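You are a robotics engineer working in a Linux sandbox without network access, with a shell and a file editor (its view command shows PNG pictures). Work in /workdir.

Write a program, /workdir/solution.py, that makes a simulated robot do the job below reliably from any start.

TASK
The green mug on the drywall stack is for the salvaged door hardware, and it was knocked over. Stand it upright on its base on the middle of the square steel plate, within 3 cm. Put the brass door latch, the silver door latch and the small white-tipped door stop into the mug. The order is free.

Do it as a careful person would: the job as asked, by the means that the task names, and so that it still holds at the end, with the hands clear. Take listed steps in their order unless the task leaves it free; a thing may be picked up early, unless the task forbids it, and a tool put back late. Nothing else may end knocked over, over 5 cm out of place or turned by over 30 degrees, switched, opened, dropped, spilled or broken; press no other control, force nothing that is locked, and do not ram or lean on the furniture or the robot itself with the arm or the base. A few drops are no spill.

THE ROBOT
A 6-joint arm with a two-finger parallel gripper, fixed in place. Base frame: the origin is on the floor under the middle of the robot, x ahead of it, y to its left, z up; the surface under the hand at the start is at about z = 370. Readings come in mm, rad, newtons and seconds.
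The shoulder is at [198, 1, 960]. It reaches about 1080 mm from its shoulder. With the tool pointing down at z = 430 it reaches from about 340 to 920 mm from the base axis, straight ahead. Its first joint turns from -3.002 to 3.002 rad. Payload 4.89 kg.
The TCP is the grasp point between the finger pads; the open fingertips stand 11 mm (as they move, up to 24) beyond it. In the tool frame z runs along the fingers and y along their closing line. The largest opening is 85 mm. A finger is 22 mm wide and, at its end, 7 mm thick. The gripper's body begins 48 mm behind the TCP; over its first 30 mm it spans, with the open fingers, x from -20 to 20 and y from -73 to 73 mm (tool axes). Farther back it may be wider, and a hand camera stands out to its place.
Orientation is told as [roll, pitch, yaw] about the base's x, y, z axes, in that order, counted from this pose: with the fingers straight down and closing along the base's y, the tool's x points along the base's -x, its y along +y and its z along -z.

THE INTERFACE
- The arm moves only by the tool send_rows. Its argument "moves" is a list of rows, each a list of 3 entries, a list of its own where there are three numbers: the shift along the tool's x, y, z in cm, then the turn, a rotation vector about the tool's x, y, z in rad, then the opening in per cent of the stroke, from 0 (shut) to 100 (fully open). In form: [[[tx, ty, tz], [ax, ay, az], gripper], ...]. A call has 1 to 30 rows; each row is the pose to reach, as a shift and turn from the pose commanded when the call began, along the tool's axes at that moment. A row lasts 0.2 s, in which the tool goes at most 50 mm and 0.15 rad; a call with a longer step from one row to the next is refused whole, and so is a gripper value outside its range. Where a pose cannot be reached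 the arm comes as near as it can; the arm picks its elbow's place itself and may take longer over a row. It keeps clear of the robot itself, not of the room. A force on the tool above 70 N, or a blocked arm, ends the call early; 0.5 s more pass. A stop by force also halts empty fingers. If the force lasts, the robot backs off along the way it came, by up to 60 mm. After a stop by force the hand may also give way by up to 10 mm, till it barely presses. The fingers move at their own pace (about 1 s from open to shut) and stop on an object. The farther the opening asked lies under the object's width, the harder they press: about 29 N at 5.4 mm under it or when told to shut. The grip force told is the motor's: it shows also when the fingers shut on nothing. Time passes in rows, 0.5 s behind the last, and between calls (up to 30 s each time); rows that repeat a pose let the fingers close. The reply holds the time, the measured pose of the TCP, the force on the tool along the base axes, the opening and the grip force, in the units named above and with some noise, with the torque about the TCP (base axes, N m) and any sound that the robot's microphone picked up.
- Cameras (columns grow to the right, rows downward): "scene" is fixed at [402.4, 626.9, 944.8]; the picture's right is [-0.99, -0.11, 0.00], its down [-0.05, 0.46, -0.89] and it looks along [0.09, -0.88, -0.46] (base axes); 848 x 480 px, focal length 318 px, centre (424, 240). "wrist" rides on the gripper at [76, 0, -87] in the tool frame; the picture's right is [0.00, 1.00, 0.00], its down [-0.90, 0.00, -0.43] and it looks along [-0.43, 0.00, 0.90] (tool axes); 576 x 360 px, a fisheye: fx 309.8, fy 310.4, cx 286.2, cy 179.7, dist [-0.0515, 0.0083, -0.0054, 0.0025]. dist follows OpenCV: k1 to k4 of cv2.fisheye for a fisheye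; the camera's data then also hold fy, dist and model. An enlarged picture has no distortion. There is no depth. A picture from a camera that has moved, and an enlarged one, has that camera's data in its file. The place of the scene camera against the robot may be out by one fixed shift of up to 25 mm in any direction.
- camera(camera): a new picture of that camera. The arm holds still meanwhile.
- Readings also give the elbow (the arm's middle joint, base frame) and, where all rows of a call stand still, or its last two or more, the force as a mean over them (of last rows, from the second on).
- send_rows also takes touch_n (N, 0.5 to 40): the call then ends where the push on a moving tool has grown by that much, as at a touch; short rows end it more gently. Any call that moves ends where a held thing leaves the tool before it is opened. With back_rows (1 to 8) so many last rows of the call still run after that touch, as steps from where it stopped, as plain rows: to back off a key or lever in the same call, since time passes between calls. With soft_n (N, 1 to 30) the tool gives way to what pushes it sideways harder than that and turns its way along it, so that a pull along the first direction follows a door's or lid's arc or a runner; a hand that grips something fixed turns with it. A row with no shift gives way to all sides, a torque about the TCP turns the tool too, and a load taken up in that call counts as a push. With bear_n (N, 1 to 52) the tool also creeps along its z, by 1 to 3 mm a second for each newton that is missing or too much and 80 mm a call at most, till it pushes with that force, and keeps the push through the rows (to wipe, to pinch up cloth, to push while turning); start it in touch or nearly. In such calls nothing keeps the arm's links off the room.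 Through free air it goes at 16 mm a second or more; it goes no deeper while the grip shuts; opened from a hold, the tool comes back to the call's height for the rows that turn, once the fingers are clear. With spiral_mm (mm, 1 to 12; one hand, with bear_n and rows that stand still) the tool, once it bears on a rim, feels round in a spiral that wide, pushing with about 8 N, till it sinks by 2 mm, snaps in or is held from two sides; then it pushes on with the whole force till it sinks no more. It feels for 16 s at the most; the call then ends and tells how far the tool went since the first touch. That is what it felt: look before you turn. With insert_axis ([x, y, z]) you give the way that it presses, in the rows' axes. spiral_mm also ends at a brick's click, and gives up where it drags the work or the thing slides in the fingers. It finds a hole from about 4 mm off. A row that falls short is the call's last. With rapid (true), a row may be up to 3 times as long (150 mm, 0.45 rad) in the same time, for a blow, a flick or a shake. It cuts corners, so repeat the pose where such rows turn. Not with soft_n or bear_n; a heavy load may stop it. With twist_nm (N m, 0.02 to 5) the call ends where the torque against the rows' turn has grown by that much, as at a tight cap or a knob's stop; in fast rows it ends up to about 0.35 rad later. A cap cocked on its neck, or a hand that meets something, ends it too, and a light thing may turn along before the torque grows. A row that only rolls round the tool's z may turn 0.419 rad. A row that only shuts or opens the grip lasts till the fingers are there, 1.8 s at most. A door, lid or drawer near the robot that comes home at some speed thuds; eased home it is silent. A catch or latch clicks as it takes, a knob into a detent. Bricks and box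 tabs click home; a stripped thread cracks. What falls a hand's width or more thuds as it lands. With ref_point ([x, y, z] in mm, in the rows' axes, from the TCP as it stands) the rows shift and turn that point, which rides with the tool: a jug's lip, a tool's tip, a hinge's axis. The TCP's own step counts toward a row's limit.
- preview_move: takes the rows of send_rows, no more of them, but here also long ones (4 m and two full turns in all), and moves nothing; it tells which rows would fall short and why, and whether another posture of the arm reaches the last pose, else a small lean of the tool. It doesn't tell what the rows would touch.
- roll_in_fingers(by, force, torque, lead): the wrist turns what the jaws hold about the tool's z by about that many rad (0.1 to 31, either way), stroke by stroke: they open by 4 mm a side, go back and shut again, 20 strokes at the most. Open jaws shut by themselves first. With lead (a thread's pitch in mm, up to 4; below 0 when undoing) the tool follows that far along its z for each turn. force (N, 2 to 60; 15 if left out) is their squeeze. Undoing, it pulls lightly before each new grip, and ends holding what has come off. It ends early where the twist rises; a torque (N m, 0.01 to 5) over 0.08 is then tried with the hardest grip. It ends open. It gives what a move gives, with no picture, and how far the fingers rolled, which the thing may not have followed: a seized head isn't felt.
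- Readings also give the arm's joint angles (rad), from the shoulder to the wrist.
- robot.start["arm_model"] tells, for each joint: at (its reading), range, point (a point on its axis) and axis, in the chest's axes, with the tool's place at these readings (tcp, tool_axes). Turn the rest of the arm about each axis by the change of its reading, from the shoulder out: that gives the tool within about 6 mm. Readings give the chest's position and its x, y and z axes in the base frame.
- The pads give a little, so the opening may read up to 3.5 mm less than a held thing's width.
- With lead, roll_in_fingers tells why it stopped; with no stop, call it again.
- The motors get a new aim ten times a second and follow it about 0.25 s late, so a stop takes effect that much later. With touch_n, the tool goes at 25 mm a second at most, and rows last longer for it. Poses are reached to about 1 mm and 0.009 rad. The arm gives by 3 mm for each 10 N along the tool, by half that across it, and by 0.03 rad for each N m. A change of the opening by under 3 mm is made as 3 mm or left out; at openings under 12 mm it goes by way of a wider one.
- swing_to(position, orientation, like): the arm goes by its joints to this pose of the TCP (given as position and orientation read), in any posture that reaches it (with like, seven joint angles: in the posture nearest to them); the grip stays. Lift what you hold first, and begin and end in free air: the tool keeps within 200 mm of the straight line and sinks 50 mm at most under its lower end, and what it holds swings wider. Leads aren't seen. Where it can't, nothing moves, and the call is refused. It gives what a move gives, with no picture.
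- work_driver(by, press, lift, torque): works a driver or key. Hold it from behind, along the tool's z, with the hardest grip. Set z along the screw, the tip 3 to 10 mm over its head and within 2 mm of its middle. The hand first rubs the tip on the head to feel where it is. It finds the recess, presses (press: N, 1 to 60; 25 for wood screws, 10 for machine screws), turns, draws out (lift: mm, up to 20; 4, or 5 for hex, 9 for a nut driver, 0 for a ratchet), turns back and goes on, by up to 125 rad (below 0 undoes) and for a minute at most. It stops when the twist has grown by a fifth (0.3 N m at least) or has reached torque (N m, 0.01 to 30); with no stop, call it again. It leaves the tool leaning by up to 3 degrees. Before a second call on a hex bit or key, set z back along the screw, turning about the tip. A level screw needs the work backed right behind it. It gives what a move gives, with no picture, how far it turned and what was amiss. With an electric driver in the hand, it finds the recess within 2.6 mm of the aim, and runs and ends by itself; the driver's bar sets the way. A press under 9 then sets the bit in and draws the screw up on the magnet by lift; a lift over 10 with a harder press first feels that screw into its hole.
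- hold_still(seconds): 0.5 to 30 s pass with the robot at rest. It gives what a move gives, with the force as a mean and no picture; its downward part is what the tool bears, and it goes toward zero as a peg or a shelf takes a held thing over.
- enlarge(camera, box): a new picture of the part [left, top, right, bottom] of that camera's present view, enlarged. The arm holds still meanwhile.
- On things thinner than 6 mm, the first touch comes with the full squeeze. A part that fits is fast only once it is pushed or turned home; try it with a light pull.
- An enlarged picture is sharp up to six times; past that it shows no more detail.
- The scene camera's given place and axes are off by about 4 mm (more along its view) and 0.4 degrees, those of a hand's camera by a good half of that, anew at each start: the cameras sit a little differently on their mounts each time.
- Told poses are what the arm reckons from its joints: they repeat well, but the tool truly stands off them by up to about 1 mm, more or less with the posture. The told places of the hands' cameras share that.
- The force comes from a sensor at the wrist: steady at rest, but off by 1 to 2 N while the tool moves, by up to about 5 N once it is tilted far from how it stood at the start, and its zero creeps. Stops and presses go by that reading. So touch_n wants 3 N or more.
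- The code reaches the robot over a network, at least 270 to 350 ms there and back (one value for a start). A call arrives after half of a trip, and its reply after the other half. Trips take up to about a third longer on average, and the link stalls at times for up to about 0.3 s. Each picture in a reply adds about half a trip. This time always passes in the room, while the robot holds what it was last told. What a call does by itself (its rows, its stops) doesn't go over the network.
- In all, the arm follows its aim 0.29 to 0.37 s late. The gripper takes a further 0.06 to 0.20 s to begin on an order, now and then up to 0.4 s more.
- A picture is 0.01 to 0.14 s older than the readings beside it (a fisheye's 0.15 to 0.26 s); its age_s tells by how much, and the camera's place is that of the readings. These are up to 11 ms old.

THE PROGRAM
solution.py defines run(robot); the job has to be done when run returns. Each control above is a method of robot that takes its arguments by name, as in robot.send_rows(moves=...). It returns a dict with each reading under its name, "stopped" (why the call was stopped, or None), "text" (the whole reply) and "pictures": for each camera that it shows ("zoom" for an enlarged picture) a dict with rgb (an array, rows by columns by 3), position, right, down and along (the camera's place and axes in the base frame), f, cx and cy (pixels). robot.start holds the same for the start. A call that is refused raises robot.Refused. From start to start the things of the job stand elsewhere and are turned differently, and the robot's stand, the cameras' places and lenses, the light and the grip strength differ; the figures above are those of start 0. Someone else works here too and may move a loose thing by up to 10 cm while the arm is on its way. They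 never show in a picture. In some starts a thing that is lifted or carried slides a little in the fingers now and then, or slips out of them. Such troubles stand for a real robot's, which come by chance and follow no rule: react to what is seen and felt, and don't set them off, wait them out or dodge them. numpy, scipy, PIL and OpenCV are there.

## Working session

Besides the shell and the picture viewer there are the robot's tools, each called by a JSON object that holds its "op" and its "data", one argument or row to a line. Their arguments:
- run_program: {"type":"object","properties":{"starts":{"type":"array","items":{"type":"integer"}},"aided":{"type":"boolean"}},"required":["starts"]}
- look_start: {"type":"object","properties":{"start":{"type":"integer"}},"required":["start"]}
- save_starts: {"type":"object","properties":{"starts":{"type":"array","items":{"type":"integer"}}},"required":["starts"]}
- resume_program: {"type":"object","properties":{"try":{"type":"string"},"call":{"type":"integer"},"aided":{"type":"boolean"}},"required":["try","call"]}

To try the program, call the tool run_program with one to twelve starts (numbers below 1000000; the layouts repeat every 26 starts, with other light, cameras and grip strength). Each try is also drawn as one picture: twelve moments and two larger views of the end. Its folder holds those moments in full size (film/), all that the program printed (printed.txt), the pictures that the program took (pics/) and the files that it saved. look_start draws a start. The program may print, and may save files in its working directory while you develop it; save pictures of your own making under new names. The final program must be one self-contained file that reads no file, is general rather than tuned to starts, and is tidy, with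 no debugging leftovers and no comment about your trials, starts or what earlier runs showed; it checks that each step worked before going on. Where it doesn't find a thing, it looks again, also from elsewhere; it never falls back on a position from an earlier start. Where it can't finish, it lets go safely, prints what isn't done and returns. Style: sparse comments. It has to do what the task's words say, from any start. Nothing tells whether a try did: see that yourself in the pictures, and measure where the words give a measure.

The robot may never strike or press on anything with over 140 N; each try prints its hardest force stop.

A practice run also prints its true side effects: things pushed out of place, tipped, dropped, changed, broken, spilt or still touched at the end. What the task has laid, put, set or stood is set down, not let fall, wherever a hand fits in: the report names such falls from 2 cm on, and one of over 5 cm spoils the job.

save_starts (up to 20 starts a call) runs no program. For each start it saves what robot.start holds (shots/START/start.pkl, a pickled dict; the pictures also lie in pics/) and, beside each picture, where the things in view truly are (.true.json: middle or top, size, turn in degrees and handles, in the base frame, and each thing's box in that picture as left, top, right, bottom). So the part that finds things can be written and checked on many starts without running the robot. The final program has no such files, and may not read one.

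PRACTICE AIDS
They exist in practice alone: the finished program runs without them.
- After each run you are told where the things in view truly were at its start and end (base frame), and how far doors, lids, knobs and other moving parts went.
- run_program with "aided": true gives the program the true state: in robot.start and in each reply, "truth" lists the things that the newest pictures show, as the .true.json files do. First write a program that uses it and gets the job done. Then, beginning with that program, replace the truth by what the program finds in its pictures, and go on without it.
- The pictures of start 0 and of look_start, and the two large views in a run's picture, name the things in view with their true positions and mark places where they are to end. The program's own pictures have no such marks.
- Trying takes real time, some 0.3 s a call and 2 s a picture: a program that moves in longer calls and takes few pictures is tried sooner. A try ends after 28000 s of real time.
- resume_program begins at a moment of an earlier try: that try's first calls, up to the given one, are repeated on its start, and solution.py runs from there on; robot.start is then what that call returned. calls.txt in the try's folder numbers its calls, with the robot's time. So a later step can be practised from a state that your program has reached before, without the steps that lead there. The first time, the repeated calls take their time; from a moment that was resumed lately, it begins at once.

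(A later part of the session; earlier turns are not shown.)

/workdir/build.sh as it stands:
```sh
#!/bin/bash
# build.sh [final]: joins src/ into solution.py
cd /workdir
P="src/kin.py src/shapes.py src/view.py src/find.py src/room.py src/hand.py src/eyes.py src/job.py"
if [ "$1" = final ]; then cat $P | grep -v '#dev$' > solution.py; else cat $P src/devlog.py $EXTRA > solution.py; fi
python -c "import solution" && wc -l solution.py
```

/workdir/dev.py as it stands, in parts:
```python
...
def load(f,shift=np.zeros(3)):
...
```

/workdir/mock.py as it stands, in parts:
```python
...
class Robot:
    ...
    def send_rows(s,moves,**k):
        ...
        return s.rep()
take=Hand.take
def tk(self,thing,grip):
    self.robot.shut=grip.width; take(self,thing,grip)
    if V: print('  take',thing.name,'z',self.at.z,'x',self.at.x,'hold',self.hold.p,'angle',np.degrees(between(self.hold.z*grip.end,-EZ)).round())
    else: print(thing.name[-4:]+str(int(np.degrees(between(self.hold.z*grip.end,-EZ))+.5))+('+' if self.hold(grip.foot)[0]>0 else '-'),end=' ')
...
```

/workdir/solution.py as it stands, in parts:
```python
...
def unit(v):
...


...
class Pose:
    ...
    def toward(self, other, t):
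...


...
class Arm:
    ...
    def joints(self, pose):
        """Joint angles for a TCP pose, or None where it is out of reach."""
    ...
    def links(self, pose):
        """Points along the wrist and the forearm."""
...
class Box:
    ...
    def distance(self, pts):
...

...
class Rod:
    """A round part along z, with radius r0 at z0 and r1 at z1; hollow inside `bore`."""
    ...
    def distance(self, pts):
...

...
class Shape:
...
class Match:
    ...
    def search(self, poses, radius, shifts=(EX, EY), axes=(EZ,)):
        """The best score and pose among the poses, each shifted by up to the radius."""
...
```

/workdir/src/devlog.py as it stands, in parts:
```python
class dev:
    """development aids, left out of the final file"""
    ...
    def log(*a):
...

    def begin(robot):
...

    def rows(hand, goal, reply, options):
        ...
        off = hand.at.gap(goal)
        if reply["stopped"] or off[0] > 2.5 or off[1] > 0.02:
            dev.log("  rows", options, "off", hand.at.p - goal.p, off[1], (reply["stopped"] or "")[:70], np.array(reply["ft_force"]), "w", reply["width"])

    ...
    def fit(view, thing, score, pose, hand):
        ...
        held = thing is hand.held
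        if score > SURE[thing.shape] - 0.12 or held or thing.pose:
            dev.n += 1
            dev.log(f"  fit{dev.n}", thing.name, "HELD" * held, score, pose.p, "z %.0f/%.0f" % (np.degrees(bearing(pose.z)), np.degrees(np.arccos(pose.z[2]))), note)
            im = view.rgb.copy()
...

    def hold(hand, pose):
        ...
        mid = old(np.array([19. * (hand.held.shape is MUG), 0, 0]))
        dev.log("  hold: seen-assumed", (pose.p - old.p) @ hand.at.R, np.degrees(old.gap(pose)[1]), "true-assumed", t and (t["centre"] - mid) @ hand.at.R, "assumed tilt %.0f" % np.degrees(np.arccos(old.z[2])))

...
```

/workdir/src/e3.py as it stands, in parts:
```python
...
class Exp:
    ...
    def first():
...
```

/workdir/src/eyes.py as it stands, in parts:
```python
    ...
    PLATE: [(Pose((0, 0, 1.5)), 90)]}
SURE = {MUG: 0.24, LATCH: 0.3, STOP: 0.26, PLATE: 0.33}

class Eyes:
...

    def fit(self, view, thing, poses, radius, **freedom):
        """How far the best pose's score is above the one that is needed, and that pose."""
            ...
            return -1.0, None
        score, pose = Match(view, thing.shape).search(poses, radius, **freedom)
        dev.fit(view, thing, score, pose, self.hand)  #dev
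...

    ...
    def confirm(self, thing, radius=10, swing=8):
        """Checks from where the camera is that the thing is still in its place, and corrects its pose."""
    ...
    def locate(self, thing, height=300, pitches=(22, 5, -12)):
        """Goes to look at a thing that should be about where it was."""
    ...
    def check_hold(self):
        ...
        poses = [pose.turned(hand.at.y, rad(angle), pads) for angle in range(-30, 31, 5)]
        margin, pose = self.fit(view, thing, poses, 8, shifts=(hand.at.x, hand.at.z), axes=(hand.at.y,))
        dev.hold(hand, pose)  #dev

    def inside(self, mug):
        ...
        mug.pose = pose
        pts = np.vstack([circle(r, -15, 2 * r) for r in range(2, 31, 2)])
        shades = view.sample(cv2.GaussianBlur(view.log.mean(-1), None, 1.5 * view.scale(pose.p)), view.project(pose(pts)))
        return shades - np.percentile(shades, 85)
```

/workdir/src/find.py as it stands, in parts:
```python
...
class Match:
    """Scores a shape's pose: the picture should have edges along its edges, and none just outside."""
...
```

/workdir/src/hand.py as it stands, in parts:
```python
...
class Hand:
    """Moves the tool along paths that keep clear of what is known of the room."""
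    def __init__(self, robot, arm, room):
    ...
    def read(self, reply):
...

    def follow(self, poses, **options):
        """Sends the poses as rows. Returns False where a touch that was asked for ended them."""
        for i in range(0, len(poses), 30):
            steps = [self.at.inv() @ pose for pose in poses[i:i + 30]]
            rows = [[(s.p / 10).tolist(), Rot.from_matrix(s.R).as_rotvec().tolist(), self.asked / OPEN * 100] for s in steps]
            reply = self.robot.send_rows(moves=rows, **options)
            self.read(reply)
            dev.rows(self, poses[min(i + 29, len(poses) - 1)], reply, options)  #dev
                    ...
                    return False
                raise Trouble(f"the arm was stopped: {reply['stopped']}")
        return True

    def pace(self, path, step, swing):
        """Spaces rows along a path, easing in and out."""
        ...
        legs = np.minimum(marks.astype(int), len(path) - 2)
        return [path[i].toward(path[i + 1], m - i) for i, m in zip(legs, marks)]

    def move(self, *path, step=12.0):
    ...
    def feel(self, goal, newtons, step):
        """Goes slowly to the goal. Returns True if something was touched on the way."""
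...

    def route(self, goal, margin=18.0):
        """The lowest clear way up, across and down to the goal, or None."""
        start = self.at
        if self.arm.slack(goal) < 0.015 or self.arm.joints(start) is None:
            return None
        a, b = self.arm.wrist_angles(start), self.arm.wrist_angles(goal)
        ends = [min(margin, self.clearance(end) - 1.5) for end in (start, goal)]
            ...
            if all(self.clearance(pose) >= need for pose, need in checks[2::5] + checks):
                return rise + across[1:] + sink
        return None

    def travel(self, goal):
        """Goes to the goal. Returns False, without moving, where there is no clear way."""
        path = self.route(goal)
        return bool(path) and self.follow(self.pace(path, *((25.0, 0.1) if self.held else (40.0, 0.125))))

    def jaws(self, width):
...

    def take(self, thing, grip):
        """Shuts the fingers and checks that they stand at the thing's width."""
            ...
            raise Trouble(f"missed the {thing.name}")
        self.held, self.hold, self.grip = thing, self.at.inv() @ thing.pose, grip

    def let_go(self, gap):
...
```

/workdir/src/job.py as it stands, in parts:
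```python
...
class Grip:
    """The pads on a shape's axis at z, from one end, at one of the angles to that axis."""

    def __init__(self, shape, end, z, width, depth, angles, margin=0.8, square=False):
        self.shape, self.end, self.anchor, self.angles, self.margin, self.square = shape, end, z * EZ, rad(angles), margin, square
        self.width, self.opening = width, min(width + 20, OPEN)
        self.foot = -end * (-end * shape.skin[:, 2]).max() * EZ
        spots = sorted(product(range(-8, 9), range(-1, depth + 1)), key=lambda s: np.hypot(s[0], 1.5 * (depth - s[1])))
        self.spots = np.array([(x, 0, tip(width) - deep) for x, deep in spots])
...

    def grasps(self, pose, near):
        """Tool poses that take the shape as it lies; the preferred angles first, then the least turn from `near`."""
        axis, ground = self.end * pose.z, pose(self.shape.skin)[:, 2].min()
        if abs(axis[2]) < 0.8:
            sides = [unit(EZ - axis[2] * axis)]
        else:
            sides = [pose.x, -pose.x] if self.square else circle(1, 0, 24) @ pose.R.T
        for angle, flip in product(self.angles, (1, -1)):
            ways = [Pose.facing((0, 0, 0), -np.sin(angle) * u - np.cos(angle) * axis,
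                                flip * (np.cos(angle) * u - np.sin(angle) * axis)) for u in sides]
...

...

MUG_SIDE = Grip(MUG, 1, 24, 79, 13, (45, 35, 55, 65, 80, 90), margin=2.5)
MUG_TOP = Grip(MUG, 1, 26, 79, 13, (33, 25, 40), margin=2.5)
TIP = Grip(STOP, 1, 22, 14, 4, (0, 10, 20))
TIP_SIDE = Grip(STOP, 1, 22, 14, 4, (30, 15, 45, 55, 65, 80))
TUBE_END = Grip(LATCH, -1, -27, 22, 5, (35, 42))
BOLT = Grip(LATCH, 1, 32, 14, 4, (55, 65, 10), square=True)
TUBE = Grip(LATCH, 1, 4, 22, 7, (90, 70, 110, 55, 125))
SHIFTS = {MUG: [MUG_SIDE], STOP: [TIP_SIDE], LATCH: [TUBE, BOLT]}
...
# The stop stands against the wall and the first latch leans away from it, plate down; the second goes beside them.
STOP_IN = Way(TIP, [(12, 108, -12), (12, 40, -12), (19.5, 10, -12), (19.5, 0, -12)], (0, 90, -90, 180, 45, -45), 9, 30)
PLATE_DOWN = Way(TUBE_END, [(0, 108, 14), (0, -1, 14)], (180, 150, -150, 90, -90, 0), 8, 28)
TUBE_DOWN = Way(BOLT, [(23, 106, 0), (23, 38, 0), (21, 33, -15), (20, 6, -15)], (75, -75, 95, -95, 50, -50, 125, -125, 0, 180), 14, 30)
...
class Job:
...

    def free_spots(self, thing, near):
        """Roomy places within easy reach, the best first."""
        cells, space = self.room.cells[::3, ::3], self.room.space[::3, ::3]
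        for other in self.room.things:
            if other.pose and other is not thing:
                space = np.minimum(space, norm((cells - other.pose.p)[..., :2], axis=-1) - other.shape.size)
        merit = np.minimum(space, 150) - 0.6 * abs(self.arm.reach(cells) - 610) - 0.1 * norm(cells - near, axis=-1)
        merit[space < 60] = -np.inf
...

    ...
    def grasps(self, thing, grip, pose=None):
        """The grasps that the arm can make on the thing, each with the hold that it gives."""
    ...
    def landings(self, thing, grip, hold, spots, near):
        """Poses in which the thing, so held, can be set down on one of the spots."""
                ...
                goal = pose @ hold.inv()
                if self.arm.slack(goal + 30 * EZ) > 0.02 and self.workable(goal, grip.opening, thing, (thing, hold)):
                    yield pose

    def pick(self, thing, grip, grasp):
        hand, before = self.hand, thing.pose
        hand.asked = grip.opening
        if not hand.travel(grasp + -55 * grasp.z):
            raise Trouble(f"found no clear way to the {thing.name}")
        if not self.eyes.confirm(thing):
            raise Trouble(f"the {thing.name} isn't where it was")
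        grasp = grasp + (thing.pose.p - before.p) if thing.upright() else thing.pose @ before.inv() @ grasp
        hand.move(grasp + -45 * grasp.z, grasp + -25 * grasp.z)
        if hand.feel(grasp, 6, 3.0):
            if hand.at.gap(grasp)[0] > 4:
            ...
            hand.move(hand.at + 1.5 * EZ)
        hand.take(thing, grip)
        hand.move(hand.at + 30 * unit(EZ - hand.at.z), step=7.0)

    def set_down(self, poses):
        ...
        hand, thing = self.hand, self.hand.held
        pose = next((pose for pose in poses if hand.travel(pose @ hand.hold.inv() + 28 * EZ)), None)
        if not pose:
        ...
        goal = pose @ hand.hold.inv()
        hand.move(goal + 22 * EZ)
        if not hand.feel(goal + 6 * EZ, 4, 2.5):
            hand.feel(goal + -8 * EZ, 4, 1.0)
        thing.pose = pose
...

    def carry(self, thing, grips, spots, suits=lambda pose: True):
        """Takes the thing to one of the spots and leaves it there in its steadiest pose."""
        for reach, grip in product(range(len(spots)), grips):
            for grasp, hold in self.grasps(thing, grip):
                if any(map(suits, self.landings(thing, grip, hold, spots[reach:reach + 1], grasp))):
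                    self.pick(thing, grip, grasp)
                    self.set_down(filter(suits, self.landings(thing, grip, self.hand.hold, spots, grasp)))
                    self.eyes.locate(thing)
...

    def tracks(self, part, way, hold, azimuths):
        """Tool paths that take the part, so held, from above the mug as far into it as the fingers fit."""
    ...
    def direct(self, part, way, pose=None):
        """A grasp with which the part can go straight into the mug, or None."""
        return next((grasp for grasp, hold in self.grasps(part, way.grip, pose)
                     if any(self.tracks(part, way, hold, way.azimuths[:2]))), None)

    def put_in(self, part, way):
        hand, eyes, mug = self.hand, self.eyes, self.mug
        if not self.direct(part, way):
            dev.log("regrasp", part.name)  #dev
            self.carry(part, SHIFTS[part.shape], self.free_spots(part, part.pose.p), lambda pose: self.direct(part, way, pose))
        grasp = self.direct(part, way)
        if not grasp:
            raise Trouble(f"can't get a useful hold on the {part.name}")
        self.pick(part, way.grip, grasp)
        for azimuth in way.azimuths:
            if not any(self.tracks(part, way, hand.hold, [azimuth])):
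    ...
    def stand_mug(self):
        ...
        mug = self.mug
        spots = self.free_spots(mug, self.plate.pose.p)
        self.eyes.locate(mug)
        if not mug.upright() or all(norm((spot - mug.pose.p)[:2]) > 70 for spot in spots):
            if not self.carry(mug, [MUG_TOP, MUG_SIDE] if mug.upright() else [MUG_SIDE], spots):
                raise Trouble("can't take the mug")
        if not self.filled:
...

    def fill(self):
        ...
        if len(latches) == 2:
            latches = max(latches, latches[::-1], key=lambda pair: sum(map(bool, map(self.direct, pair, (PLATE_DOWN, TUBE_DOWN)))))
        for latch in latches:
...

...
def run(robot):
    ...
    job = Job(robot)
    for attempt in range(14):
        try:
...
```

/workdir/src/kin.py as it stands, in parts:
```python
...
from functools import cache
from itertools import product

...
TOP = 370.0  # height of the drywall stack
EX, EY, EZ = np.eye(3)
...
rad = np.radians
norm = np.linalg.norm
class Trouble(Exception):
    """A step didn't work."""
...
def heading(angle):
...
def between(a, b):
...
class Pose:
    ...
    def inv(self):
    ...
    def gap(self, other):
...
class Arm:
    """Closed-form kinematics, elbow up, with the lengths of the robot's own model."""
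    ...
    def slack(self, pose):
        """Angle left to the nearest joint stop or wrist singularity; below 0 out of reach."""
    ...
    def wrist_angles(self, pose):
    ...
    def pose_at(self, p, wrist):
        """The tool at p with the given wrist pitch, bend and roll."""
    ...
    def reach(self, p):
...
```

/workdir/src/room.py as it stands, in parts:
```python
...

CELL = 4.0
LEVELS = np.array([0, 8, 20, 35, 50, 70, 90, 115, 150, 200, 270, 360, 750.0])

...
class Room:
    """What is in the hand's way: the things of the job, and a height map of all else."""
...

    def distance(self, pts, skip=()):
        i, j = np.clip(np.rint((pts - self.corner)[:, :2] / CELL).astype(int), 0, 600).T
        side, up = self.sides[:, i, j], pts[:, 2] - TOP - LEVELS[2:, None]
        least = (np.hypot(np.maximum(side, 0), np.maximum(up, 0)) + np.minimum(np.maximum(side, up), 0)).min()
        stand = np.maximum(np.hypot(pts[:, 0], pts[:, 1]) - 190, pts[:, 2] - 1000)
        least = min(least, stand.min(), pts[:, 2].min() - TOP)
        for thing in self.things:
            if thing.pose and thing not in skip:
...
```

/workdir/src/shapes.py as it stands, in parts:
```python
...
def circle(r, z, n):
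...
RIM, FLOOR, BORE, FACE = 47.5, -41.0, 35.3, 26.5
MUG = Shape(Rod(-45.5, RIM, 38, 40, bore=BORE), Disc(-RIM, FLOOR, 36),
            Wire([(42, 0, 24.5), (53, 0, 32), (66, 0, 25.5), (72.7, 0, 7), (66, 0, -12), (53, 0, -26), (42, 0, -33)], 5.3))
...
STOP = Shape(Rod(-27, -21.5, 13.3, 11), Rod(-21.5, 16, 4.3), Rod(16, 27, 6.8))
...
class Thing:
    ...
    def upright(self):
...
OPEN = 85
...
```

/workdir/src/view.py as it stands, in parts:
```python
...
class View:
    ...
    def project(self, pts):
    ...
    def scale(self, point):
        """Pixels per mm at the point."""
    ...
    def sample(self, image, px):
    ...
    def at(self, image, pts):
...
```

{"op": "resume_program", "data": {
  "try": "013_start0",
  "call": 580
}}

```text
start 0: the program ran to its end; ended at 1327 s after 0 calls; force stops 0; side effects: old latch is still touched; picture: runs/014_start0/film.png
truly, at the start (base frame, mm): mug middle [550.0, -355.0, 401.0], turned 43.0 degrees; square steel cover middle [732.0, -98.0, 371.0], turned -67.0 degrees; door stop middle [444.0, -560.0, 397.0], turned -167.0 degrees; door latch middle [633.0, -183.0, 382.0], turned -160.0 degrees; door latch middle [234.0, -571.0, 382.0], turned 104.0 degrees
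truly, at the end (base frame, mm): mug middle [403.0, -477.0, 417.0], turned 67.0 degrees; square steel cover middle [732.0, -98.0, 371.0], turned -67.0 degrees; door latch middle [376.0, -301.0, 453.0], turned -128.0 degrees; door latch middle [234.0, -571.0, 382.0], turned 104.0 degrees; drywall screw box middle [595.0, -454.0, 412.0], turned 45.0 degrees
truly, parts that move: bit case lid turns from 0 (shut) to 120 (open) degrees: -0 at the start, -0 to -0 on the way, -0 at the end
time: 1326.4
position: [386.1, -277.2, 494.4]
orientation: [-0.344, 0.131, 0.459]
ft_force: [-1.1, 0.1, 0.5]
moment: [0.06, -0.14, 0.04]
width: 22.1
grasp_force: 28.8
joint angles: [-0.913, 1.374, 0.0, 2.21, 3.899, 1.759, -1.426]
elbow: [319.7, -324.9, 1044.0]
out of reach, approached as far as the arm can: row 16 (row 16: the arm would meet the robot's body; short by 10.0 mm and 0.14 rad)
joints allow a turn about the tool's z of: [4.363, -1.571]
chest position: [0.0, 0.2, 959.7]
chest axes: [[1.0, 0.0, 0.0], [0.0, 1.0, 0.0], [0.0, 0.0, 1.0]]
dict_keys(['stopped', 'text', 'time', 'position', 'orientation', 'ft_force', 'moment', 'width', 'grasp_force', 'joint angles', 'elbow', 'out of reach, approached as far as the arm can', "joints allow a turn about the tool's z of", 'chest position', 'chest axes', 'pictures', 'arm_model'])
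[ 386.1 -277.2  494.4] [ 0.  -0.4 -0.9] [-0.9 -0.4  0.1]
```

```bash
cd /workdir && cat > src/x1.py <<'E'


def run(robot):
    import pickle
    dev.begin(robot)
    arm = Arm(robot.start); room = Room(arm, []); h = Hand(robot, arm, room)
    rng = np.random.default_rng(1); out = []
    def preview(poses):
        steps = [h.at.inv() @ p for p in poses]
        return robot.preview_move(moves=[[(s.p / 10).tolist(), Rot.from_matrix(s.R).as_rotvec().tolist(), 100] for s in steps])
    home = arm.pose_at(np.array([660, 0, 600.]), [0, 1.57, 0])
    h.travel(home)
    for k in range(260):
        az, z = rng.uniform(-1.3, 1.3), rng.uniform(400, 750) if k % 4 else rng.uniform(750, 950)
        w = np.array([rng.uniform(-1.0, 0.3), 1.57 + rng.uniform(-0.8, 0.8), rng.uniform(-2.8, 2.8) * (k % 2)])
        far = arm.pose_at(arm.base * [1, 1, 0] + 700 * heading(az) + z * EZ, w)
        if arm.slack(far) < 0.03: continue
        a = arm.wrist_angles(h.at)
        lead = [arm.pose_at(arm.base * [1, 1, 0] + (600 + 100 * t) * heading(az * t) + (600 + (z - 600) * t) * EZ, a + (w - a) * t) for t in np.linspace(0.2, 1, 5)]
        ray = [arm.pose_at(arm.base * [1, 1, 0] + r * heading(az) + z * EZ, w) for r in np.arange(620, 240, -15)][:25]
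        ray = [p for p in ray if arm.slack(p) > 0.02]
        if not ray or min(arm.slack(p) for p in lead) < 0.02: continue
        r = preview(lead + ray)
        if k < 4: print(r)
        out.append(([(p.p, p.R) for p in lead + ray], r['text']))
    pickle.dump(out, open('probe.pkl', 'wb'))
E
EXTRA=src/x1.py ./build.sh
```

```text
1287 solution.py
```

{"op": "run_program", "data": {
  "starts": [1],
  "aided": true
}}

```text
start 1: the program ran to its end; ended at 97 s after 261 calls; force stops 0; side effects: none; picture: runs/015_start1/film.png
truly, at the start (base frame, mm): mug middle [748.0, -249.0, 401.0], turned 88.0 degrees; square steel cover middle [1003.0, -108.0, 371.0], turned 86.0 degrees; door stop middle [627.0, -682.0, 397.0], turned 44.0 degrees; door latch middle [421.0, 16.0, 382.0], turned 107.0 degrees; door latch middle [647.0, -349.0, 382.0], turned -134.0 degrees
truly, at the end (base frame, mm): mug middle [748.0, -249.0, 401.0], turned 88.0 degrees; square steel cover middle [1003.0, -108.0, 371.0], turned 86.0 degrees; door stop middle [627.0, -682.0, 397.0], turned 44.0 degrees; door latch middle [421.0, 16.0, 382.0], turned 107.0 degrees; door latch middle [647.0, -349.0, 382.0], turned -134.0 degrees; drywall screw box middle [850.0, -287.0, 412.0], turned 90.0 degrees
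': "row 21, 22, 23, 24, 25, 26, 27, 28 (row 21: the arm would meet the robot's body; short by 8.0 mm and 0.0 rad; no clear posture reaches the last pose from here)", 'truth': [{'name': 'mug', 'centre': [748.0, -249.0, 401.0], 'size': [116.0, 78.0, 95.0], 'yaw': 88.0, 'tilt': 89, 'foot_top_z': [339.0, 462.0], 'handles': [[742.0, -200.0, 377.0]]}, {'name': 'square steel cover', 'centre': [1003.0, -108.0, 371.0], 'size': [100.0, 100.0, 3.0], 'yaw': 86.0, 'tilt': 0, 'foot_top_z': [370.0, 373.0]}, {'name': 'door stop', 'centre': [627.0, -682.0, 397.0], 'size': [26.0, 26.0, 54.0], 'yaw': 44.0, 'tilt': 0, 'foot_top_z': [370.0, 424.0]}, {'name': 'door latch', 'centre': [421.0, 16.0, 382.0], 'size': [74.0, 56.0, 25.0], 'yaw': 107.0, 'tilt': 1, 'foot_top_z': [368.0, 395.0]}, {'name': 'door latch', 'centre': [647.0, -349.0, 382.0], 'size': [74.0, 56.0, 25.0], 'yaw': -134.0, 'tilt': 1, 'foot_top_z': [368.0, 395.0]}, {'name': 'drywall screw box', 'centre': [850.0, -287.0, 412.0], 'size': [100.0, 70.0, 85.0], 'yaw': 90.0, 'tilt': 0, 'foot_top_z': [370.0, 455.0]}], 'pictures': {}}
{'stopped': None, 'text': "would fall short: row 23 (row 23: the arm would meet the robot's body; short by 18.0 mm and 0.035 rad; no clear posture reaches the last pose from here; it does with the tool turned by [-0.175, -0.14, -0.14] rad about the base axes)", 'would fall short': "row 23 (row 23: the arm would meet the robot's body; short by 18.0 mm and 0.035 rad; no clear posture reaches the last pose from here; it does with the tool turned by [-0.175, -0.14, -0.14] rad about the base axes)", 'truth': [{'name': 'mug', 'centre': [748.0, -249.0, 401.0], 'size': [116.0, 78.0, 95.0], 'yaw': 88.0, 'tilt': 89, 'foot_top_z': [339.0, 462.0], 'handles': [[742.0, -200.0, 377.0]]}, {'name': 'square steel cover', 'centre':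 [1003.0, -108.0, 371.0], 'size': [100.0, 100.0, 3.0], 'yaw': 86.0, 'tilt': 0, 'foot_top_z': [370.0, 373.0]}, {'name': 'door stop', 'centre': [627.0, -682.0, 397.0], 'size': [26.0, 26.0, 54.0], 'yaw': 44.0, 'tilt': 0, 'foot_top_z': [370.0, 424.0]}, {'name': 'door latch', 'centre': [421.0, 16.0, 382.0], 'size': [74.0, 56.0, 25.0], 'yaw': 107.0, 'tilt': 1, 'foot_top_z': [368.0, 395.0]}, {'name': 'door latch', 'centre': [647.0, -349.0, 382.0], 'size': [74.0, 56.0, 25.0], 'yaw': -134.0, 'tilt': 1, 'foot_top_z': [368.0, 395.0]}, {'name': 'drywall screw box', 'centre': [850.0, -287.0, 412.0], 'size': [100.0, 70.0, 85.0], 'yaw': 90.0, 'tilt': 0, 'foot_top_z': [370.0, 455.0]}], 'pictures': {}}
```

```bash
cd /workdir && ./build.sh && cat > t18.py <<'E'
from solution import *
import pickle,re,collections
np.set_printoptions(precision=2,suppress=True,linewidth=150)
arm=Arm(pickle.load(open('shots/1/start.pkl','rb')))
D=pickle.load(open('runs/015_start1/probe.pkl','rb'))
print(collections.Counter(re.sub(r'[-\d.]+','',t.split(';')[0].split('(')[-1])[:70] for _,t in D))
ok,bad=[],[]
for ps,t in D:
    ps=[Pose(*p) for p in ps]; m=re.search(r'\(row (\d+): the arm would meet.*?short by ([\d.]+)',t)
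    n=int(m[1])-1 if m else len(ps)
    if not m and 'short' in t: continue
    ok+=ps[:n]
    if m and n>0: bad.append((ps[n-1],ps[n],float(m[2])))
def parts(pose):
    q=arm.joints(pose); f,n=heading(q[0]),heading(q[0]+np.pi/2); u=unit(np.cross(pose.z,n))
    third=pose.p-arm.hand*pose.z; second=third-arm.wrist*u; first=second-(arm.side-7)*n
    return q,third,second,first
import matplotlib; matplotlib.use('Agg'); import matplotlib.pyplot as plt
fig,ax=plt.subplots(2,3,figsize=(17,10))
B=[a.toward(b,max(0,1-s/15)) for a,b,s in bad]
for S,c,sz in ((ok,'0.7',3),(B,'r',12)):
    P=[parts(p) for p in S]; q=np.array([p[0] for p in P]); w1=np.array([p[3] for p in P]); w2=np.array([p[2] for p in P])
    ax[0,0].scatter(np.hypot(*w1[:,:2].T),w1[:,2],sz,c); ax[0,1].scatter(w1[:,1],w1[:,0],sz,c); ax[0,2].scatter(q[:,2],q[:,1],sz,c)
    ax[1,0].scatter(np.hypot(*w2[:,:2].T),w2[:,2],sz,c); ax[1,1].scatter(q[:,2],q[:,3],sz,c); ax[1,2].scatter(q[:,4],q[:,3],sz,c)
for a,t in zip(ax.ravel(),['w1 r,z','w1 y,x','q3,q2','w2 r,z','q3,q4','q5,q4']): a.set_title(t); a.grid()
plt.tight_layout(); plt.savefig('pics/g.png',dpi=90)
pickle.dump(([(p.p,p.R) for p in ok],[(p.p,p.R) for p in B]),open('/tmp/okbad.pkl','wb'))
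E
python t18.py
```

```text
1261 solution.py
Counter({"row : the arm would meet the robot's body": 182, 'every row is in reach': 69, ' is at the shoulder)': 9})Traceback (most recent call last):
  File "/workdir/t18.py", line 18, in <module>
    import matplotlib; matplotlib.use('Agg'); import matplotlib.pyplot as plt
    ^^^^^^^^^^^^^^^^^
ModuleNotFoundError: No module named 'matplotlib'
```

```bash
cd /workdir && python - <<'E'
s=open('t18.py').read()
s=s[:s.index('import matplotlib')]+'''
B=[a.toward(b,max(0,1-s/15)) for a,b,s in bad]
def feats(S):
    P=[parts(p) for p in S]; q=np.array([p[0] for p in P]); w1=np.array([p[3] for p in P]); w2=np.array([p[2] for p in P])
    return {'w1 r,z':(np.hypot(*w1[:,:2].T),w1[:,2]),'w1 y,x':(w1[:,1],w1[:,0]),'q3,q2':(q[:,2],q[:,1]),'w2 r,z':(np.hypot(*w2[:,:2].T),w2[:,2]),'q3,q4':(q[:,2],q[:,3]),'q5,q4':(q[:,4],q[:,3])}
A,C=feats(ok),feats(B); ims=[]
for k in A:
    im=np.full((440,520,3),255,np.uint8); lo=[min(v) for v in A[k]]; hi=[max(v) for v in A[k]]
    px=lambda x,y:(int(40+(x-lo[0])/(hi[0]-lo[0])*460),int(410-(y-lo[1])/(hi[1]-lo[1])*390))
    for t in np.linspace(0,1,6):
        x,y=lo[0]+t*(hi[0]-lo[0]),lo[1]+t*(hi[1]-lo[1]); cv2.putText(im,'%.3g'%x,(px(x,y)[0]-10,432),0,.4,(0,0,0)); cv2.putText(im,'%.3g'%y,(0,px(x,y)[1]),0,.4,(0,0,0))
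    for x,y in zip(*A[k]): cv2.circle(im,px(x,y),1,(170,170,170),-1)
    for x,y in zip(*C[k]): cv2.circle(im,px(x,y),2,(0,0,255),-1)
    cv2.putText(im,k,(200,14),0,.5,(0,0,0)); ims.append(im)
cv2.imwrite('pics/g.png',np.vstack([np.hstack(ims[:3]),np.hstack(ims[3:])]))
pickle.dump(([(p.p,p.R) for p in ok],[(p.p,p.R) for p in B]),open('/tmp/okbad.pkl','wb'))
'''
open('t18.py','w').write(s)
E
python t18.py
```

```text
Counter({"row : the arm would meet the robot's body": 182, 'every row is in reach': 69, ' is at the shoulder)': 9})
```

View /workdir/pics/g.png

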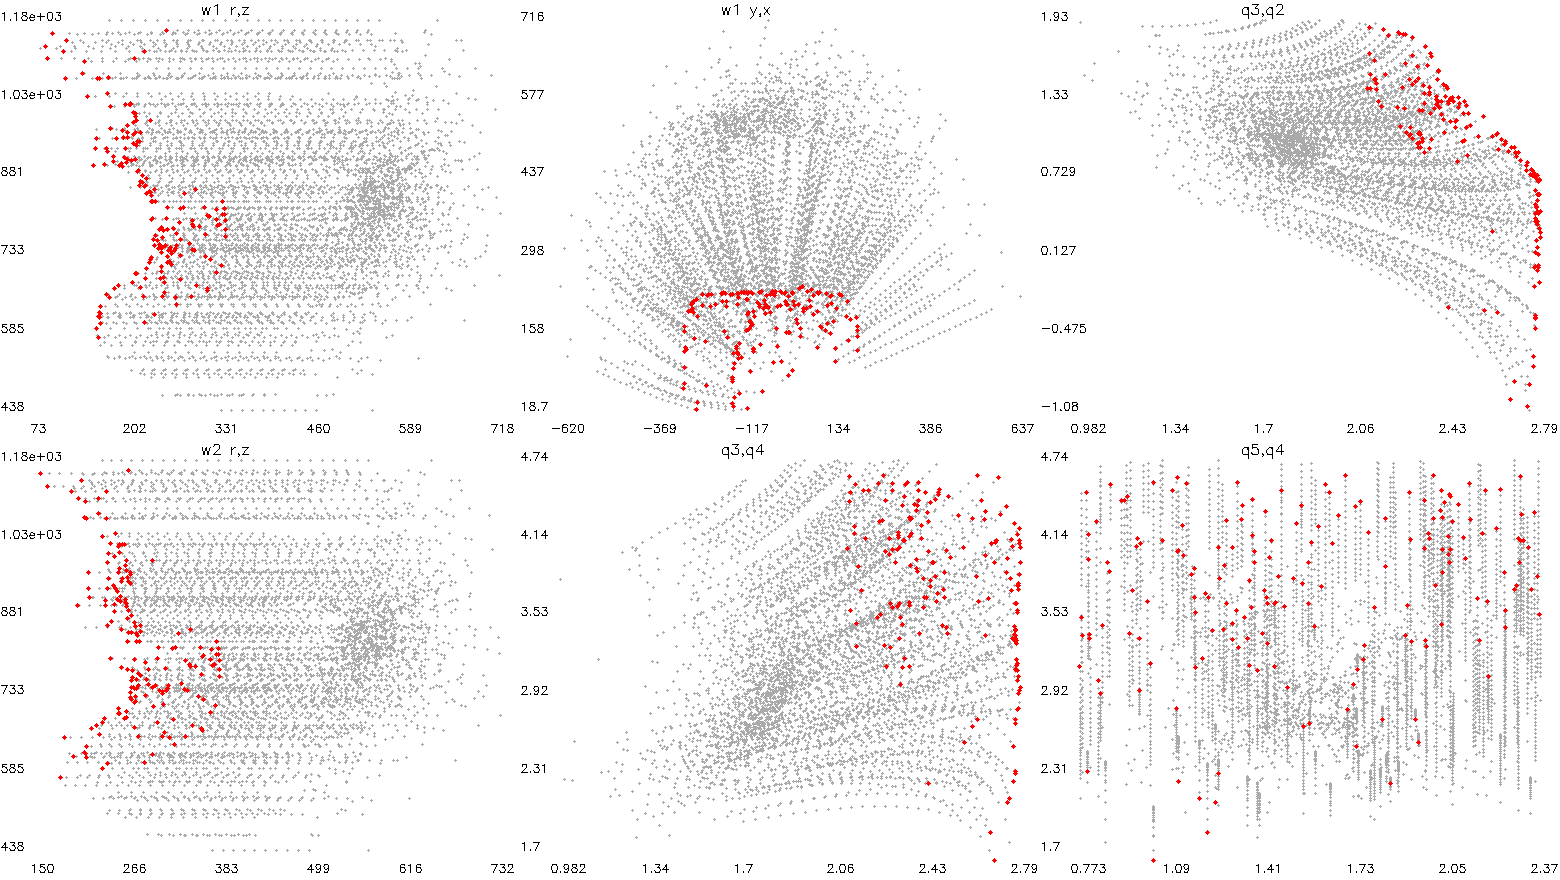

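```bash
cd /workdir && cat > t19.py <<'E'
from solution import *
import pickle
np.set_printoptions(precision=1,suppress=True,linewidth=150)
arm=Arm(pickle.load(open('shots/1/start.pkl','rb')))
ok,B=[[Pose(*p) for p in S] for S in pickle.load(open('/tmp/okbad.pkl','rb'))]
B=[p for p in B if arm.joints(p)[2]<2.72]; ok=[p for p in ok if arm.joints(p)[2]<2.72][::3]
LB,LO=[np.array([arm.links(p) for p in S]) for S in (B,ok)]
def d(L,x): return Shape.distance(type('s',(),{'parts':[Box((-200,x[0]),(-x[1],x[1]),(x[2],x[3])),Rod(0,1040,x[4])]}),L).min(1)
r=optimize.least_squares(lambda x:d(LB,x)-60,[150,170,740,800,130],loss='soft_l1',f_scale=5); print(r.x,np.percentile(d(LB,r.x),[0,10,50,90,97,100]))
for x in (r.x,[160,190,720,800,150]):
    db=d(LB,x); print(x,db.max(),np.mean(d(LO,x)<db.max()))
    for i in np.argsort(-db)[:6]: print('  ',db[i].round(),B[i].p,B[i].z,arm.joints(B[i]).round(2))
E
python t19.py
```

```text
[163.8 216.4 764.7 803.6 100.5] [-14.4  26.1  59.2  80.5 111.  182.2]
[163.8 216.4 764.7 803.6 100.5] 182.211056759609 0.4122426868905742
   182.0 [201.9 302.4 930.4] [ 0.3 -0.1 -1. ] [ 0.9 -0.3  2.4  2.2  1.9  0. ]
   139.0 [262.2 267.1 927. ] [ 0.4 -0.1 -0.9] [ 0.8 -0.3  2.6  2.5  1.9  0. ]
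   120.0 [281.6 264.4 936.7] [ 0.5 -0.  -0.9] [ 0.7 -0.3  2.6  2.7  1.9  0. ]
   113.0 [ 194.  -262.7  726.7] [ 0.   0.2 -1. ] [-1.6  0.3  2.6  2.7  1.6 -2.5]
   110.0 [169.1 252.5 942.3] [ 0.1  0.4 -0.9] [ 0.2 -1.   2.7  1.8  1.2  0. ]
   98.0 [325.5  94.8 913.9] [ 0.3  0.5 -0.8] [-0.8 -0.9  2.7  1.6  1.   0. ]
[160, 190, 720, 800, 150] 150.20225915769387 0.32340195016251355
   150.0 [201.9 302.4 930.4] [ 0.3 -0.1 -1. ] [ 0.9 -0.3  2.4  2.2  1.9  0. ]
   108.0 [169.1 252.5 942.3] [ 0.1  0.4 -0.9] [ 0.2 -1.   2.7  1.8  1.2  0. ]
   101.0 [262.2 267.1 927. ] [ 0.4 -0.1 -0.9] [ 0.8 -0.3  2.6  2.5  1.9  0. ]
   98.0 [325.5  94.8 913.9] [ 0.3  0.5 -0.8] [-0.8 -0.9  2.7  1.6  1.   0. ]
   88.0 [ 295.  -469.3  763.8] [-0.2 -0.8 -0.5] [-1.1  0.9  2.3  4.1  2.1  0. ]
   87.0 [ 428.8 -248.7  601.7] [ 0.3  0.2 -0.9] [-1.1  0.9  2.3  3.2  1.2  0. ]
```

```bash
cd /workdir && cat > /tmp/ed.py <<'E'
import sys
def sub(f,*pairs):
    s=open('/workdir/src/'+f).read()
    for a,b in zip(pairs[::2],pairs[1::2]):
        assert s.count(a)==1,(f,s.count(a),a)
        s=s.replace(a,b)
    open('/workdir/src/'+f,'w').write(s)
E
cp /tmp/ed.py ed.py && python - <<'E'
from ed import sub
sub('room.py','''        stand = np.maximum(np.hypot(pts[:, 0], pts[:, 1]) - 190, pts[:, 2] - 1000)
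        least = min(least, stand.min(), pts[:, 2].min() - TOP)
''','''        least = min(least, STAND.distance(pts).min(), pts[:, 2].min() - TOP)
''','''CELL = 4.0
''','''STAND = Shape(Box((-200, 175), (-225, 225), (745, 810)), Rod(0, 1040, 130))
CELL = 4.0
''')
sub('hand.py','''                raise Trouble(f"the arm was stopped: {reply['stopped']}")
''','''                raise Trouble(f"the arm was stopped: {reply['stopped']}")
            if self.at.gap(poses[i:i + 30][-1])[0] > 15:
                raise Trouble("the arm fell short")
''','''        return [path[i].toward(path[i + 1], m - i) for i, m in zip(legs, marks)]
''','''        return [path[i].toward(path[i + 1], m - i) for i, m in zip(legs, marks)] + path[-1:]
''','''    def follow(self, poses, **options):
''','''    def rows(self, poses):
        steps = [self.at.inv() @ pose for pose in poses]
        return [[(s.p / 10).tolist(), Rot.from_matrix(s.R).as_rotvec().tolist(), self.asked / OPEN * 100] for s in steps]

    def follow(self, poses, **options):
''','''            steps = [self.at.inv() @ pose for pose in poses[i:i + 30]]
            rows = [[(s.p / 10).tolist(), Rot.from_matrix(s.R).as_rotvec().tolist(), self.asked / OPEN * 100] for s in steps]
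            reply = self.robot.send_rows(moves=rows, **options)
''','''            reply = self.robot.send_rows(moves=self.rows(poses[i:i + 30]), **options)
''','''    def route(self, goal, margin=18.0):
        """The lowest clear way up, across and down to the goal, or None."""
''','''    def routes(self, goal, margin=18.0):
        """Clear ways up, across and down to the goal, the lowest first."""
''','''            return None
        a, b =''','''            return
        a, b =''','''                return rise + across[1:] + sink
        return None
''','''                yield rise + across[1:] + sink
''','''        path = self.route(goal)
        return bool(path) and self.follow(self.pace(path, *((25.0, 0.1) if self.held else (40.0, 0.125))))
''','''        for path in islice(self.routes(goal), 8):
            poses = self.pace(path, *((25.0, 0.1) if self.held else (40.0, 0.125)))
            preview = self.robot.preview_move(moves=self.rows(poses[::-(len(poses) // 30 + 1)][::-1]))
            if "would fall short" not in preview:
                return self.follow(poses + poses[-1:])
            dev.log("  preview", preview["text"][:150])  #dev
        return False
''','''        self.held, self.hold, self.grip = thing, self.at.inv() @ thing.pose, grip
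''','''        self.held, self.hold, self.grip = thing, hold, grip
''','def take(self, thing, grip):','def take(self, thing, grip, hold):')
sub('kin.py','from itertools import product','from itertools import islice, product')
sub('eyes.py','PLATE: 0.33}','PLATE: 0.42}','STOP: 0.26','STOP: 0.24',
'''        margin, pose = self.fit(view, thing, poses, 8, shifts=(hand.at.x, hand.at.z), axes=(hand.at.y,))
''','''        score, pose = Match(view, thing.shape).search(poses, 8, (hand.at.x, hand.at.z), (hand.at.y,))
        dev.fit(view, thing, score, pose, hand)  #dev
''','''        pts = np.vstack([circle(r, -15, 2 * r) for r in range(2, 31, 2)])
        shades = view.sample(cv2.GaussianBlur(view.log.mean(-1), None, 1.5 * view.scale(pose.p)), view.project(pose(pts)))
        return shades - np.percentile(shades, 85)
''','''        soft = cv2.GaussianBlur(view.log.mean(-1), None, 1.5 * view.scale(pose.p))
        inner, outer = np.vstack([circle(r, -15, 2 * r) for r in range(2, 31, 2)]), circle(75, -RIM, 60)
        return view.sample(soft, view.project(pose(inner))) - np.median(view.sample(soft, view.project(pose(outer))))
''','''    def fit(self, view, thing, poses, radius, **freedom):''','''    def fit(self, view, thing, poses, radius):''','search(poses, radius, **freedom)','search(poses, radius)')
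sub('job.py','''    def __init__(self, shape, end, z, width, depth, angles, margin=0.8, square=False):
        self.shape, self.end, self.anchor, self.angles, self.margin, self.square = shape, end, z * EZ, rad(angles), margin, square
''','''    def __init__(self, shape, end, z, width, depth, angles, rolls=range(0, 360, 15), flips=(1, -1), margin=0.8, aside=0):
        self.shape, self.end, self.anchor, self.margin = shape, end, z * EZ, margin
        self.angles, self.rolls, self.flips = rad(angles), rad(rolls), flips
''','np.hypot(s[0], 1.5','np.hypot(s[0] - aside, 1.5','''        if abs(axis[2]) < 0.8:
            sides = [unit(EZ - axis[2] * axis)]
        else:
            sides = [pose.x, -pose.x] if self.square else circle(1, 0, 24) @ pose.R.T
        for angle, flip in product(self.angles, (1, -1)):
''','''        sides = [unit(EZ - axis[2] * axis)] if abs(axis[2]) < 0.8 else [pose.R @ heading(roll) for roll in self.rolls]
        for angle, flip in product(self.angles, self.flips):
''','''MUG_SIDE = Grip(MUG, 1, 24, 79, 13, (45, 35, 55, 65, 80, 90), margin=2.5)
MUG_TOP = Grip(MUG, 1, 26, 79, 13, (33, 25, 40), margin=2.5)
TIP = Grip(STOP, 1, 22, 14, 4, (0, 10, 20))
''','''OFF_HANDLE = [*range(-40, 41, 10), *range(140, 221, 10)]
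MUG_SIDE = Grip(MUG, 1, 24, 79, 13, (45, 35, 55, 65, 80, 90), OFF_HANDLE, margin=2.5)
MUG_TOP = Grip(MUG, 1, 25, 79, 13, (33, 25, 40), OFF_HANDLE, margin=2.5)
TIP = Grip(STOP, 1, 22, 14, 4, (0, 10), aside=4)
''','5, (35, 42))','5, (35, 42), flips=[1])','(55, 65, 10), square=True)','(55, 65, 10), (0, 180), flips=[1])',
'[(12, 108, -12), (12, 40, -12), (19.5, 10, -12), (19.5, 0, -12)]','[(13, 108, -3), (13, 40, -3), (20, 14, -3), (20, 0, -3)]',
'[(0, 108, 14), (0, -1, 14)]','[(-1, 108, 14), (-1, 72, 14), (3.5, 54, 14), (3.5, 28, 14), (0.5, 12, 14), (0.5, -1, 14)]',
'''    def pick(self, thing, grip, grasp):
        hand, before = self.hand, thing.pose
        hand.asked = grip.opening
        if not hand.travel(grasp + -55 * grasp.z):
            raise Trouble(f"found no clear way to the {thing.name}")
        if not self.eyes.confirm(thing):
            raise Trouble(f"the {thing.name} isn't where it was")
        grasp = grasp + (thing.pose.p - before.p) if thing.upright() else thing.pose @ before.inv() @ grasp
''','''    def pick(self, thing, grip, grasp):
        """Takes and lifts the thing. Returns False, without moving, where there is no way to the grasp."""
        hand, before = self.hand, thing.pose
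        hand.asked = grip.opening
        if not hand.travel(grasp + -55 * grasp.z):
            return False
        if not self.eyes.confirm(thing) or thing.pose.gap(before)[0] > 5:
            raise Trouble(f"the {thing.name} isn't where it was")
        thing.pose = before
''','''        hand.take(thing, grip)
        hand.move(hand.at + 30 * unit(EZ - hand.at.z), step=7.0)
''','''        hand.take(thing, grip, grasp.inv() @ thing.pose + (grasp.p - hand.at.p) @ grasp.R * [1, 0, 1])
        hand.move(hand.at + 42 * unit(EZ - hand.at.z), step=8.0)
        return True
''','pose @ hand.hold.inv() + 28 * EZ','pose @ hand.hold.inv() + 40 * EZ','''        hand.move(goal + 22 * EZ)
        if not hand.feel(goal + 6 * EZ, 4, 2.5):
''','''        hand.move(goal + 40 * EZ)
        if not hand.feel(goal + 7 * EZ, 4, 2.5):
''','goal + 30 * EZ) > 0.02','goal + 40 * EZ) > 0.02',
'''                if any(map(suits, self.landings(thing, grip, hold, spots[reach:reach + 1], grasp))):
                    self.pick(thing, grip, grasp)
''','''                if any(map(suits, self.landings(thing, grip, hold, [spot], grasp))) and self.pick(thing, grip, grasp):
''','for reach, grip in product(range(len(spots)), grips):','for spot, grip in product(spots, grips):',
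'''        """A grasp with which the part can go straight into the mug, or None."""
        return next((grasp for grasp, hold in self.grasps(part, way.grip, pose)
                     if any(self.tracks(part, way, hold, way.azimuths[:2]))), None)
''','''        """The grasps with which the part can go straight into the mug."""
        return (grasp for grasp, hold in self.grasps(part, way.grip, pose) if any(self.tracks(part, way, hold, way.azimuths[:2])))

    def fetch(self, part, way):
        """Takes the part as the way needs it, setting it down somewhere handier first if need be."""
        self.eyes.locate(part)
        for _ in range(2):
            if any(self.pick(part, way.grip, grasp) for grasp in islice(self.direct(part, way), 4)):
                return
            dev.log("regrasp", part.name)  #dev
            self.carry(part, SHIFTS[part.shape], self.free_spots(part, part.pose.p), lambda pose: any(self.direct(part, way, pose)))
        raise Trouble(f"can't get a useful hold on the {part.name}")
''','''        if not self.direct(part, way):
            dev.log("regrasp", part.name)  #dev
            self.carry(part, SHIFTS[part.shape], self.free_spots(part, part.pose.p), lambda pose: self.direct(part, way, pose))
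        grasp = self.direct(part, way)
        if not grasp:
            raise Trouble(f"can't get a useful hold on the {part.name}")
        self.pick(part, way.grip, grasp)
''','''        self.fetch(part, way)
''','sum(map(bool, map(self.direct,','sum(map(any, map(self.direct,',
'''    def free_spots(self, thing, near):
        """Roomy places within easy reach, the best first."""
        cells, space = self.room.cells[::3, ::3], self.room.space[::3, ::3]
        for other in self.room.things:
            if other.pose and other is not thing:
                space = np.minimum(space, norm((cells - other.pose.p)[..., :2], axis=-1) - other.shape.size)
''','''    def free_spots(self, thing, near):
        """Roomy places within easy reach, the best first."""
        cells = self.room.cells[::3, ::3]
        space = self.room.space_at(cells, thing)
''','''        spots = self.free_spots(mug, self.plate.pose.p)
        self.eyes.locate(mug)
        if not mug.upright() or all(norm((spot - mug.pose.p)[:2]) > 70 for spot in spots):
            if not self.carry(mug, [MUG_TOP, MUG_SIDE] if mug.upright() else [MUG_SIDE], spots):
''','''        if not (mug.upright() and 540 < self.arm.reach(mug.pose.p) < 700 and self.room.space_at(mug.pose.p, mug) > 75):
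            self.eyes.locate(mug)
            if not self.carry(mug, [MUG_TOP if mug.upright() else MUG_SIDE], self.free_spots(mug, self.plate.pose.p)):
''','range(14)','range(20)')
sub('room.py','''    def distance(self, pts, skip=()):
        i, j = np.clip(np.rint((pts - self.corner)[:, :2] / CELL).astype(int), 0, 600).T
''','''    def index(self, pts):
        return tuple(np.clip(np.rint((pts - self.corner)[..., k] / CELL).astype(int), 0, 600) for k in (0, 1))

    def space_at(self, pts, skip):
        """How far the stack's top is free around the points."""
        gaps = [norm((pts - thing.pose.p)[..., :2], axis=-1) - thing.shape.size for thing in self.things if thing.pose and thing is not skip]
        return np.min([self.space[self.index(pts)], *gaps], axis=0)

    def distance(self, pts, skip=()):
        i, j = self.index(pts)
''')
sub('devlog.py','np.arccos(pose.z[2])','between(pose.z, EZ)','np.arccos(old.z[2])','between(old.z, EZ)','''off[0] > 2.5 or off[1] > 0.02''','''off[0] > 6 or off[1] > 0.03''','if score > SURE[thing.shape] - 0.12 or','if score > SURE[thing.shape] - 0.08 or')
s=open('mock.py').read()
s=s.replace('def tk(self,thing,grip):','def tk(self,thing,grip,hold):').replace('take(self,thing,grip)\n','take(self,thing,grip,hold)\n').replace("take=Hand.take","Robot.preview_move=lambda s,moves:{}\ntake=Hand.take")
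open('mock.py','w').write(s)
E
./build.sh; (python mock.py $(seq 0 12) > /tmp/a.txt 2>&1 & python mock.py $(seq 13 25) > /tmp/b.txt 2>&1; wait; cat /tmp/a.txt /tmp/b.txt | cut -c1-220)
```

```text
1278 solution.py
0: mug45- stop0+ [0 h7] atch42+ [180 h5] atch55+ [75 h6] mug33+ off 0 cpu 3 sim 232
1: mug45+ stop10+ [0 h9] atch35+ [180 h-1] atch55+ [75 h6] mug33+ off 0 cpu 3 sim 231
2: mug45- stop10+ [0 h9] atch42+ [180 h5] atch55+ [75 h6] mug33+ off 0 cpu 2 sim 222
3: mug45- stop10+ [0 h9] atch90+ atch42+ [180 h5] atch55+ [75 h6] mug33+ off 0 cpu 3 sim 267
4: mug45+ stop0+ [0 h7] atch35+ [180 h-1] atch55+ [75 h6] mug33+ off 0 cpu 3 sim 244
5: mug45- stop0+ [0 h7] atch42+ [180 h5] atch90+ atch65+ [75 h6] mug33+ off 0 cpu 3 sim 251
6: mug45- stop0+ [0 h7] atch35+ [180 h-1] atch55+ [75 h6] mug33+ off 0 cpu 3 sim 224
7: mug45+ stop10- [0 h9] atch35+ [180 h-1] atch55+ [75 h6] mug33+ off 0 cpu 3 sim 245
8: mug45+ stop0+ [0 h7] atch35+ [180 h-1] atch55+ [75 h6] mug33+ off 0 cpu 3 sim 233
9: mug55- stop0+ [0 h7] atch35+ [180 h-1] atch55+ [75 h6] mug33+ off 0 cpu 4 sim 234
10: mug45+ stop0+ [0 h7] atch35+ [180 h-1] atch55+ [75 h6] mug33+ off 0 cpu 3 sim 224
11: mug45- stop0+ [0 h7] atch90+ atch35+ [180 h-1] atch55+ [75 h6] mug33+ off 0 cpu 4 sim 255
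12: mug45+ stop0+ [0 h7] atch90+ atch42+ [180 h5] atch55+ [75 h6] mug33+ off 0 cpu 3 sim 257
13: mug45+ stop0+ [0 h7] atch35+ [180 h-1] atch55+ [75 h6] mug33+ off 0 cpu 3 sim 233
14: mug45- stop0+ [0 h7] atch42+ [180 h5] atch55+ [75 h6] mug33+ off 0 cpu 3 sim 224
15: mug45+ stop30+ stop0+ [0 h7] atch70+ atch35+ [180 h-1] atch55+ [-75 h6] mug33+ off 0 cpu 4 sim 303
16: mug45+ stop0+ [0 h7] atch35+ [180 h-1] atch55+ [75 h6] mug33+ off 0 cpu 3 sim 243
17: mug45+ stop0+ [0 h7] atch42+ [180 h5] atch55+ [75 h6] mug33+ off 0 cpu 3 sim 244
18: mug45+ stop0+ [0 h7] atch35+ [180 h-1] atch55+ [75 h6] mug33+ off 0 cpu 3 sim 237
19: mug45- stop0+ [0 h7] atch35+ [180 h-1] atch55+ [75 h6] mug33+ off 0 cpu 3 sim 219
20: mug45+ stop0+ [0 h7] atch35+ [180 h-1] atch55+ [75 h6] mug33+ off 0 cpu 3 sim 233
21: mug45- stop0+ [0 h7] atch35+ [180 h-1] atch55+ [75 h6] mug33+ off 0 cpu 3 sim 230
22: mug45+ stop0+ [0 h7] atch90+ atch35+ [180 h-1] atch55+ [75 h6] mug33+ off 0 cpu 3 sim 256
23: mug45- stop0+ [0 h7] atch42+ [180 h5] atch55+ [75 h6] mug33+ off 0 cpu 4 sim 239
24: mug45+ stop0+ [0 h7] atch90+ atch35+ [180 h-1] atch55+ [75 h6] mug33+ off 0 cpu 3 sim 266
25: mug45- stop0+ [0 h7] atch90+ atch35+ [180 h-1] atch55+ [75 h6] mug33+ off 0 cpu 3 sim 249
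```

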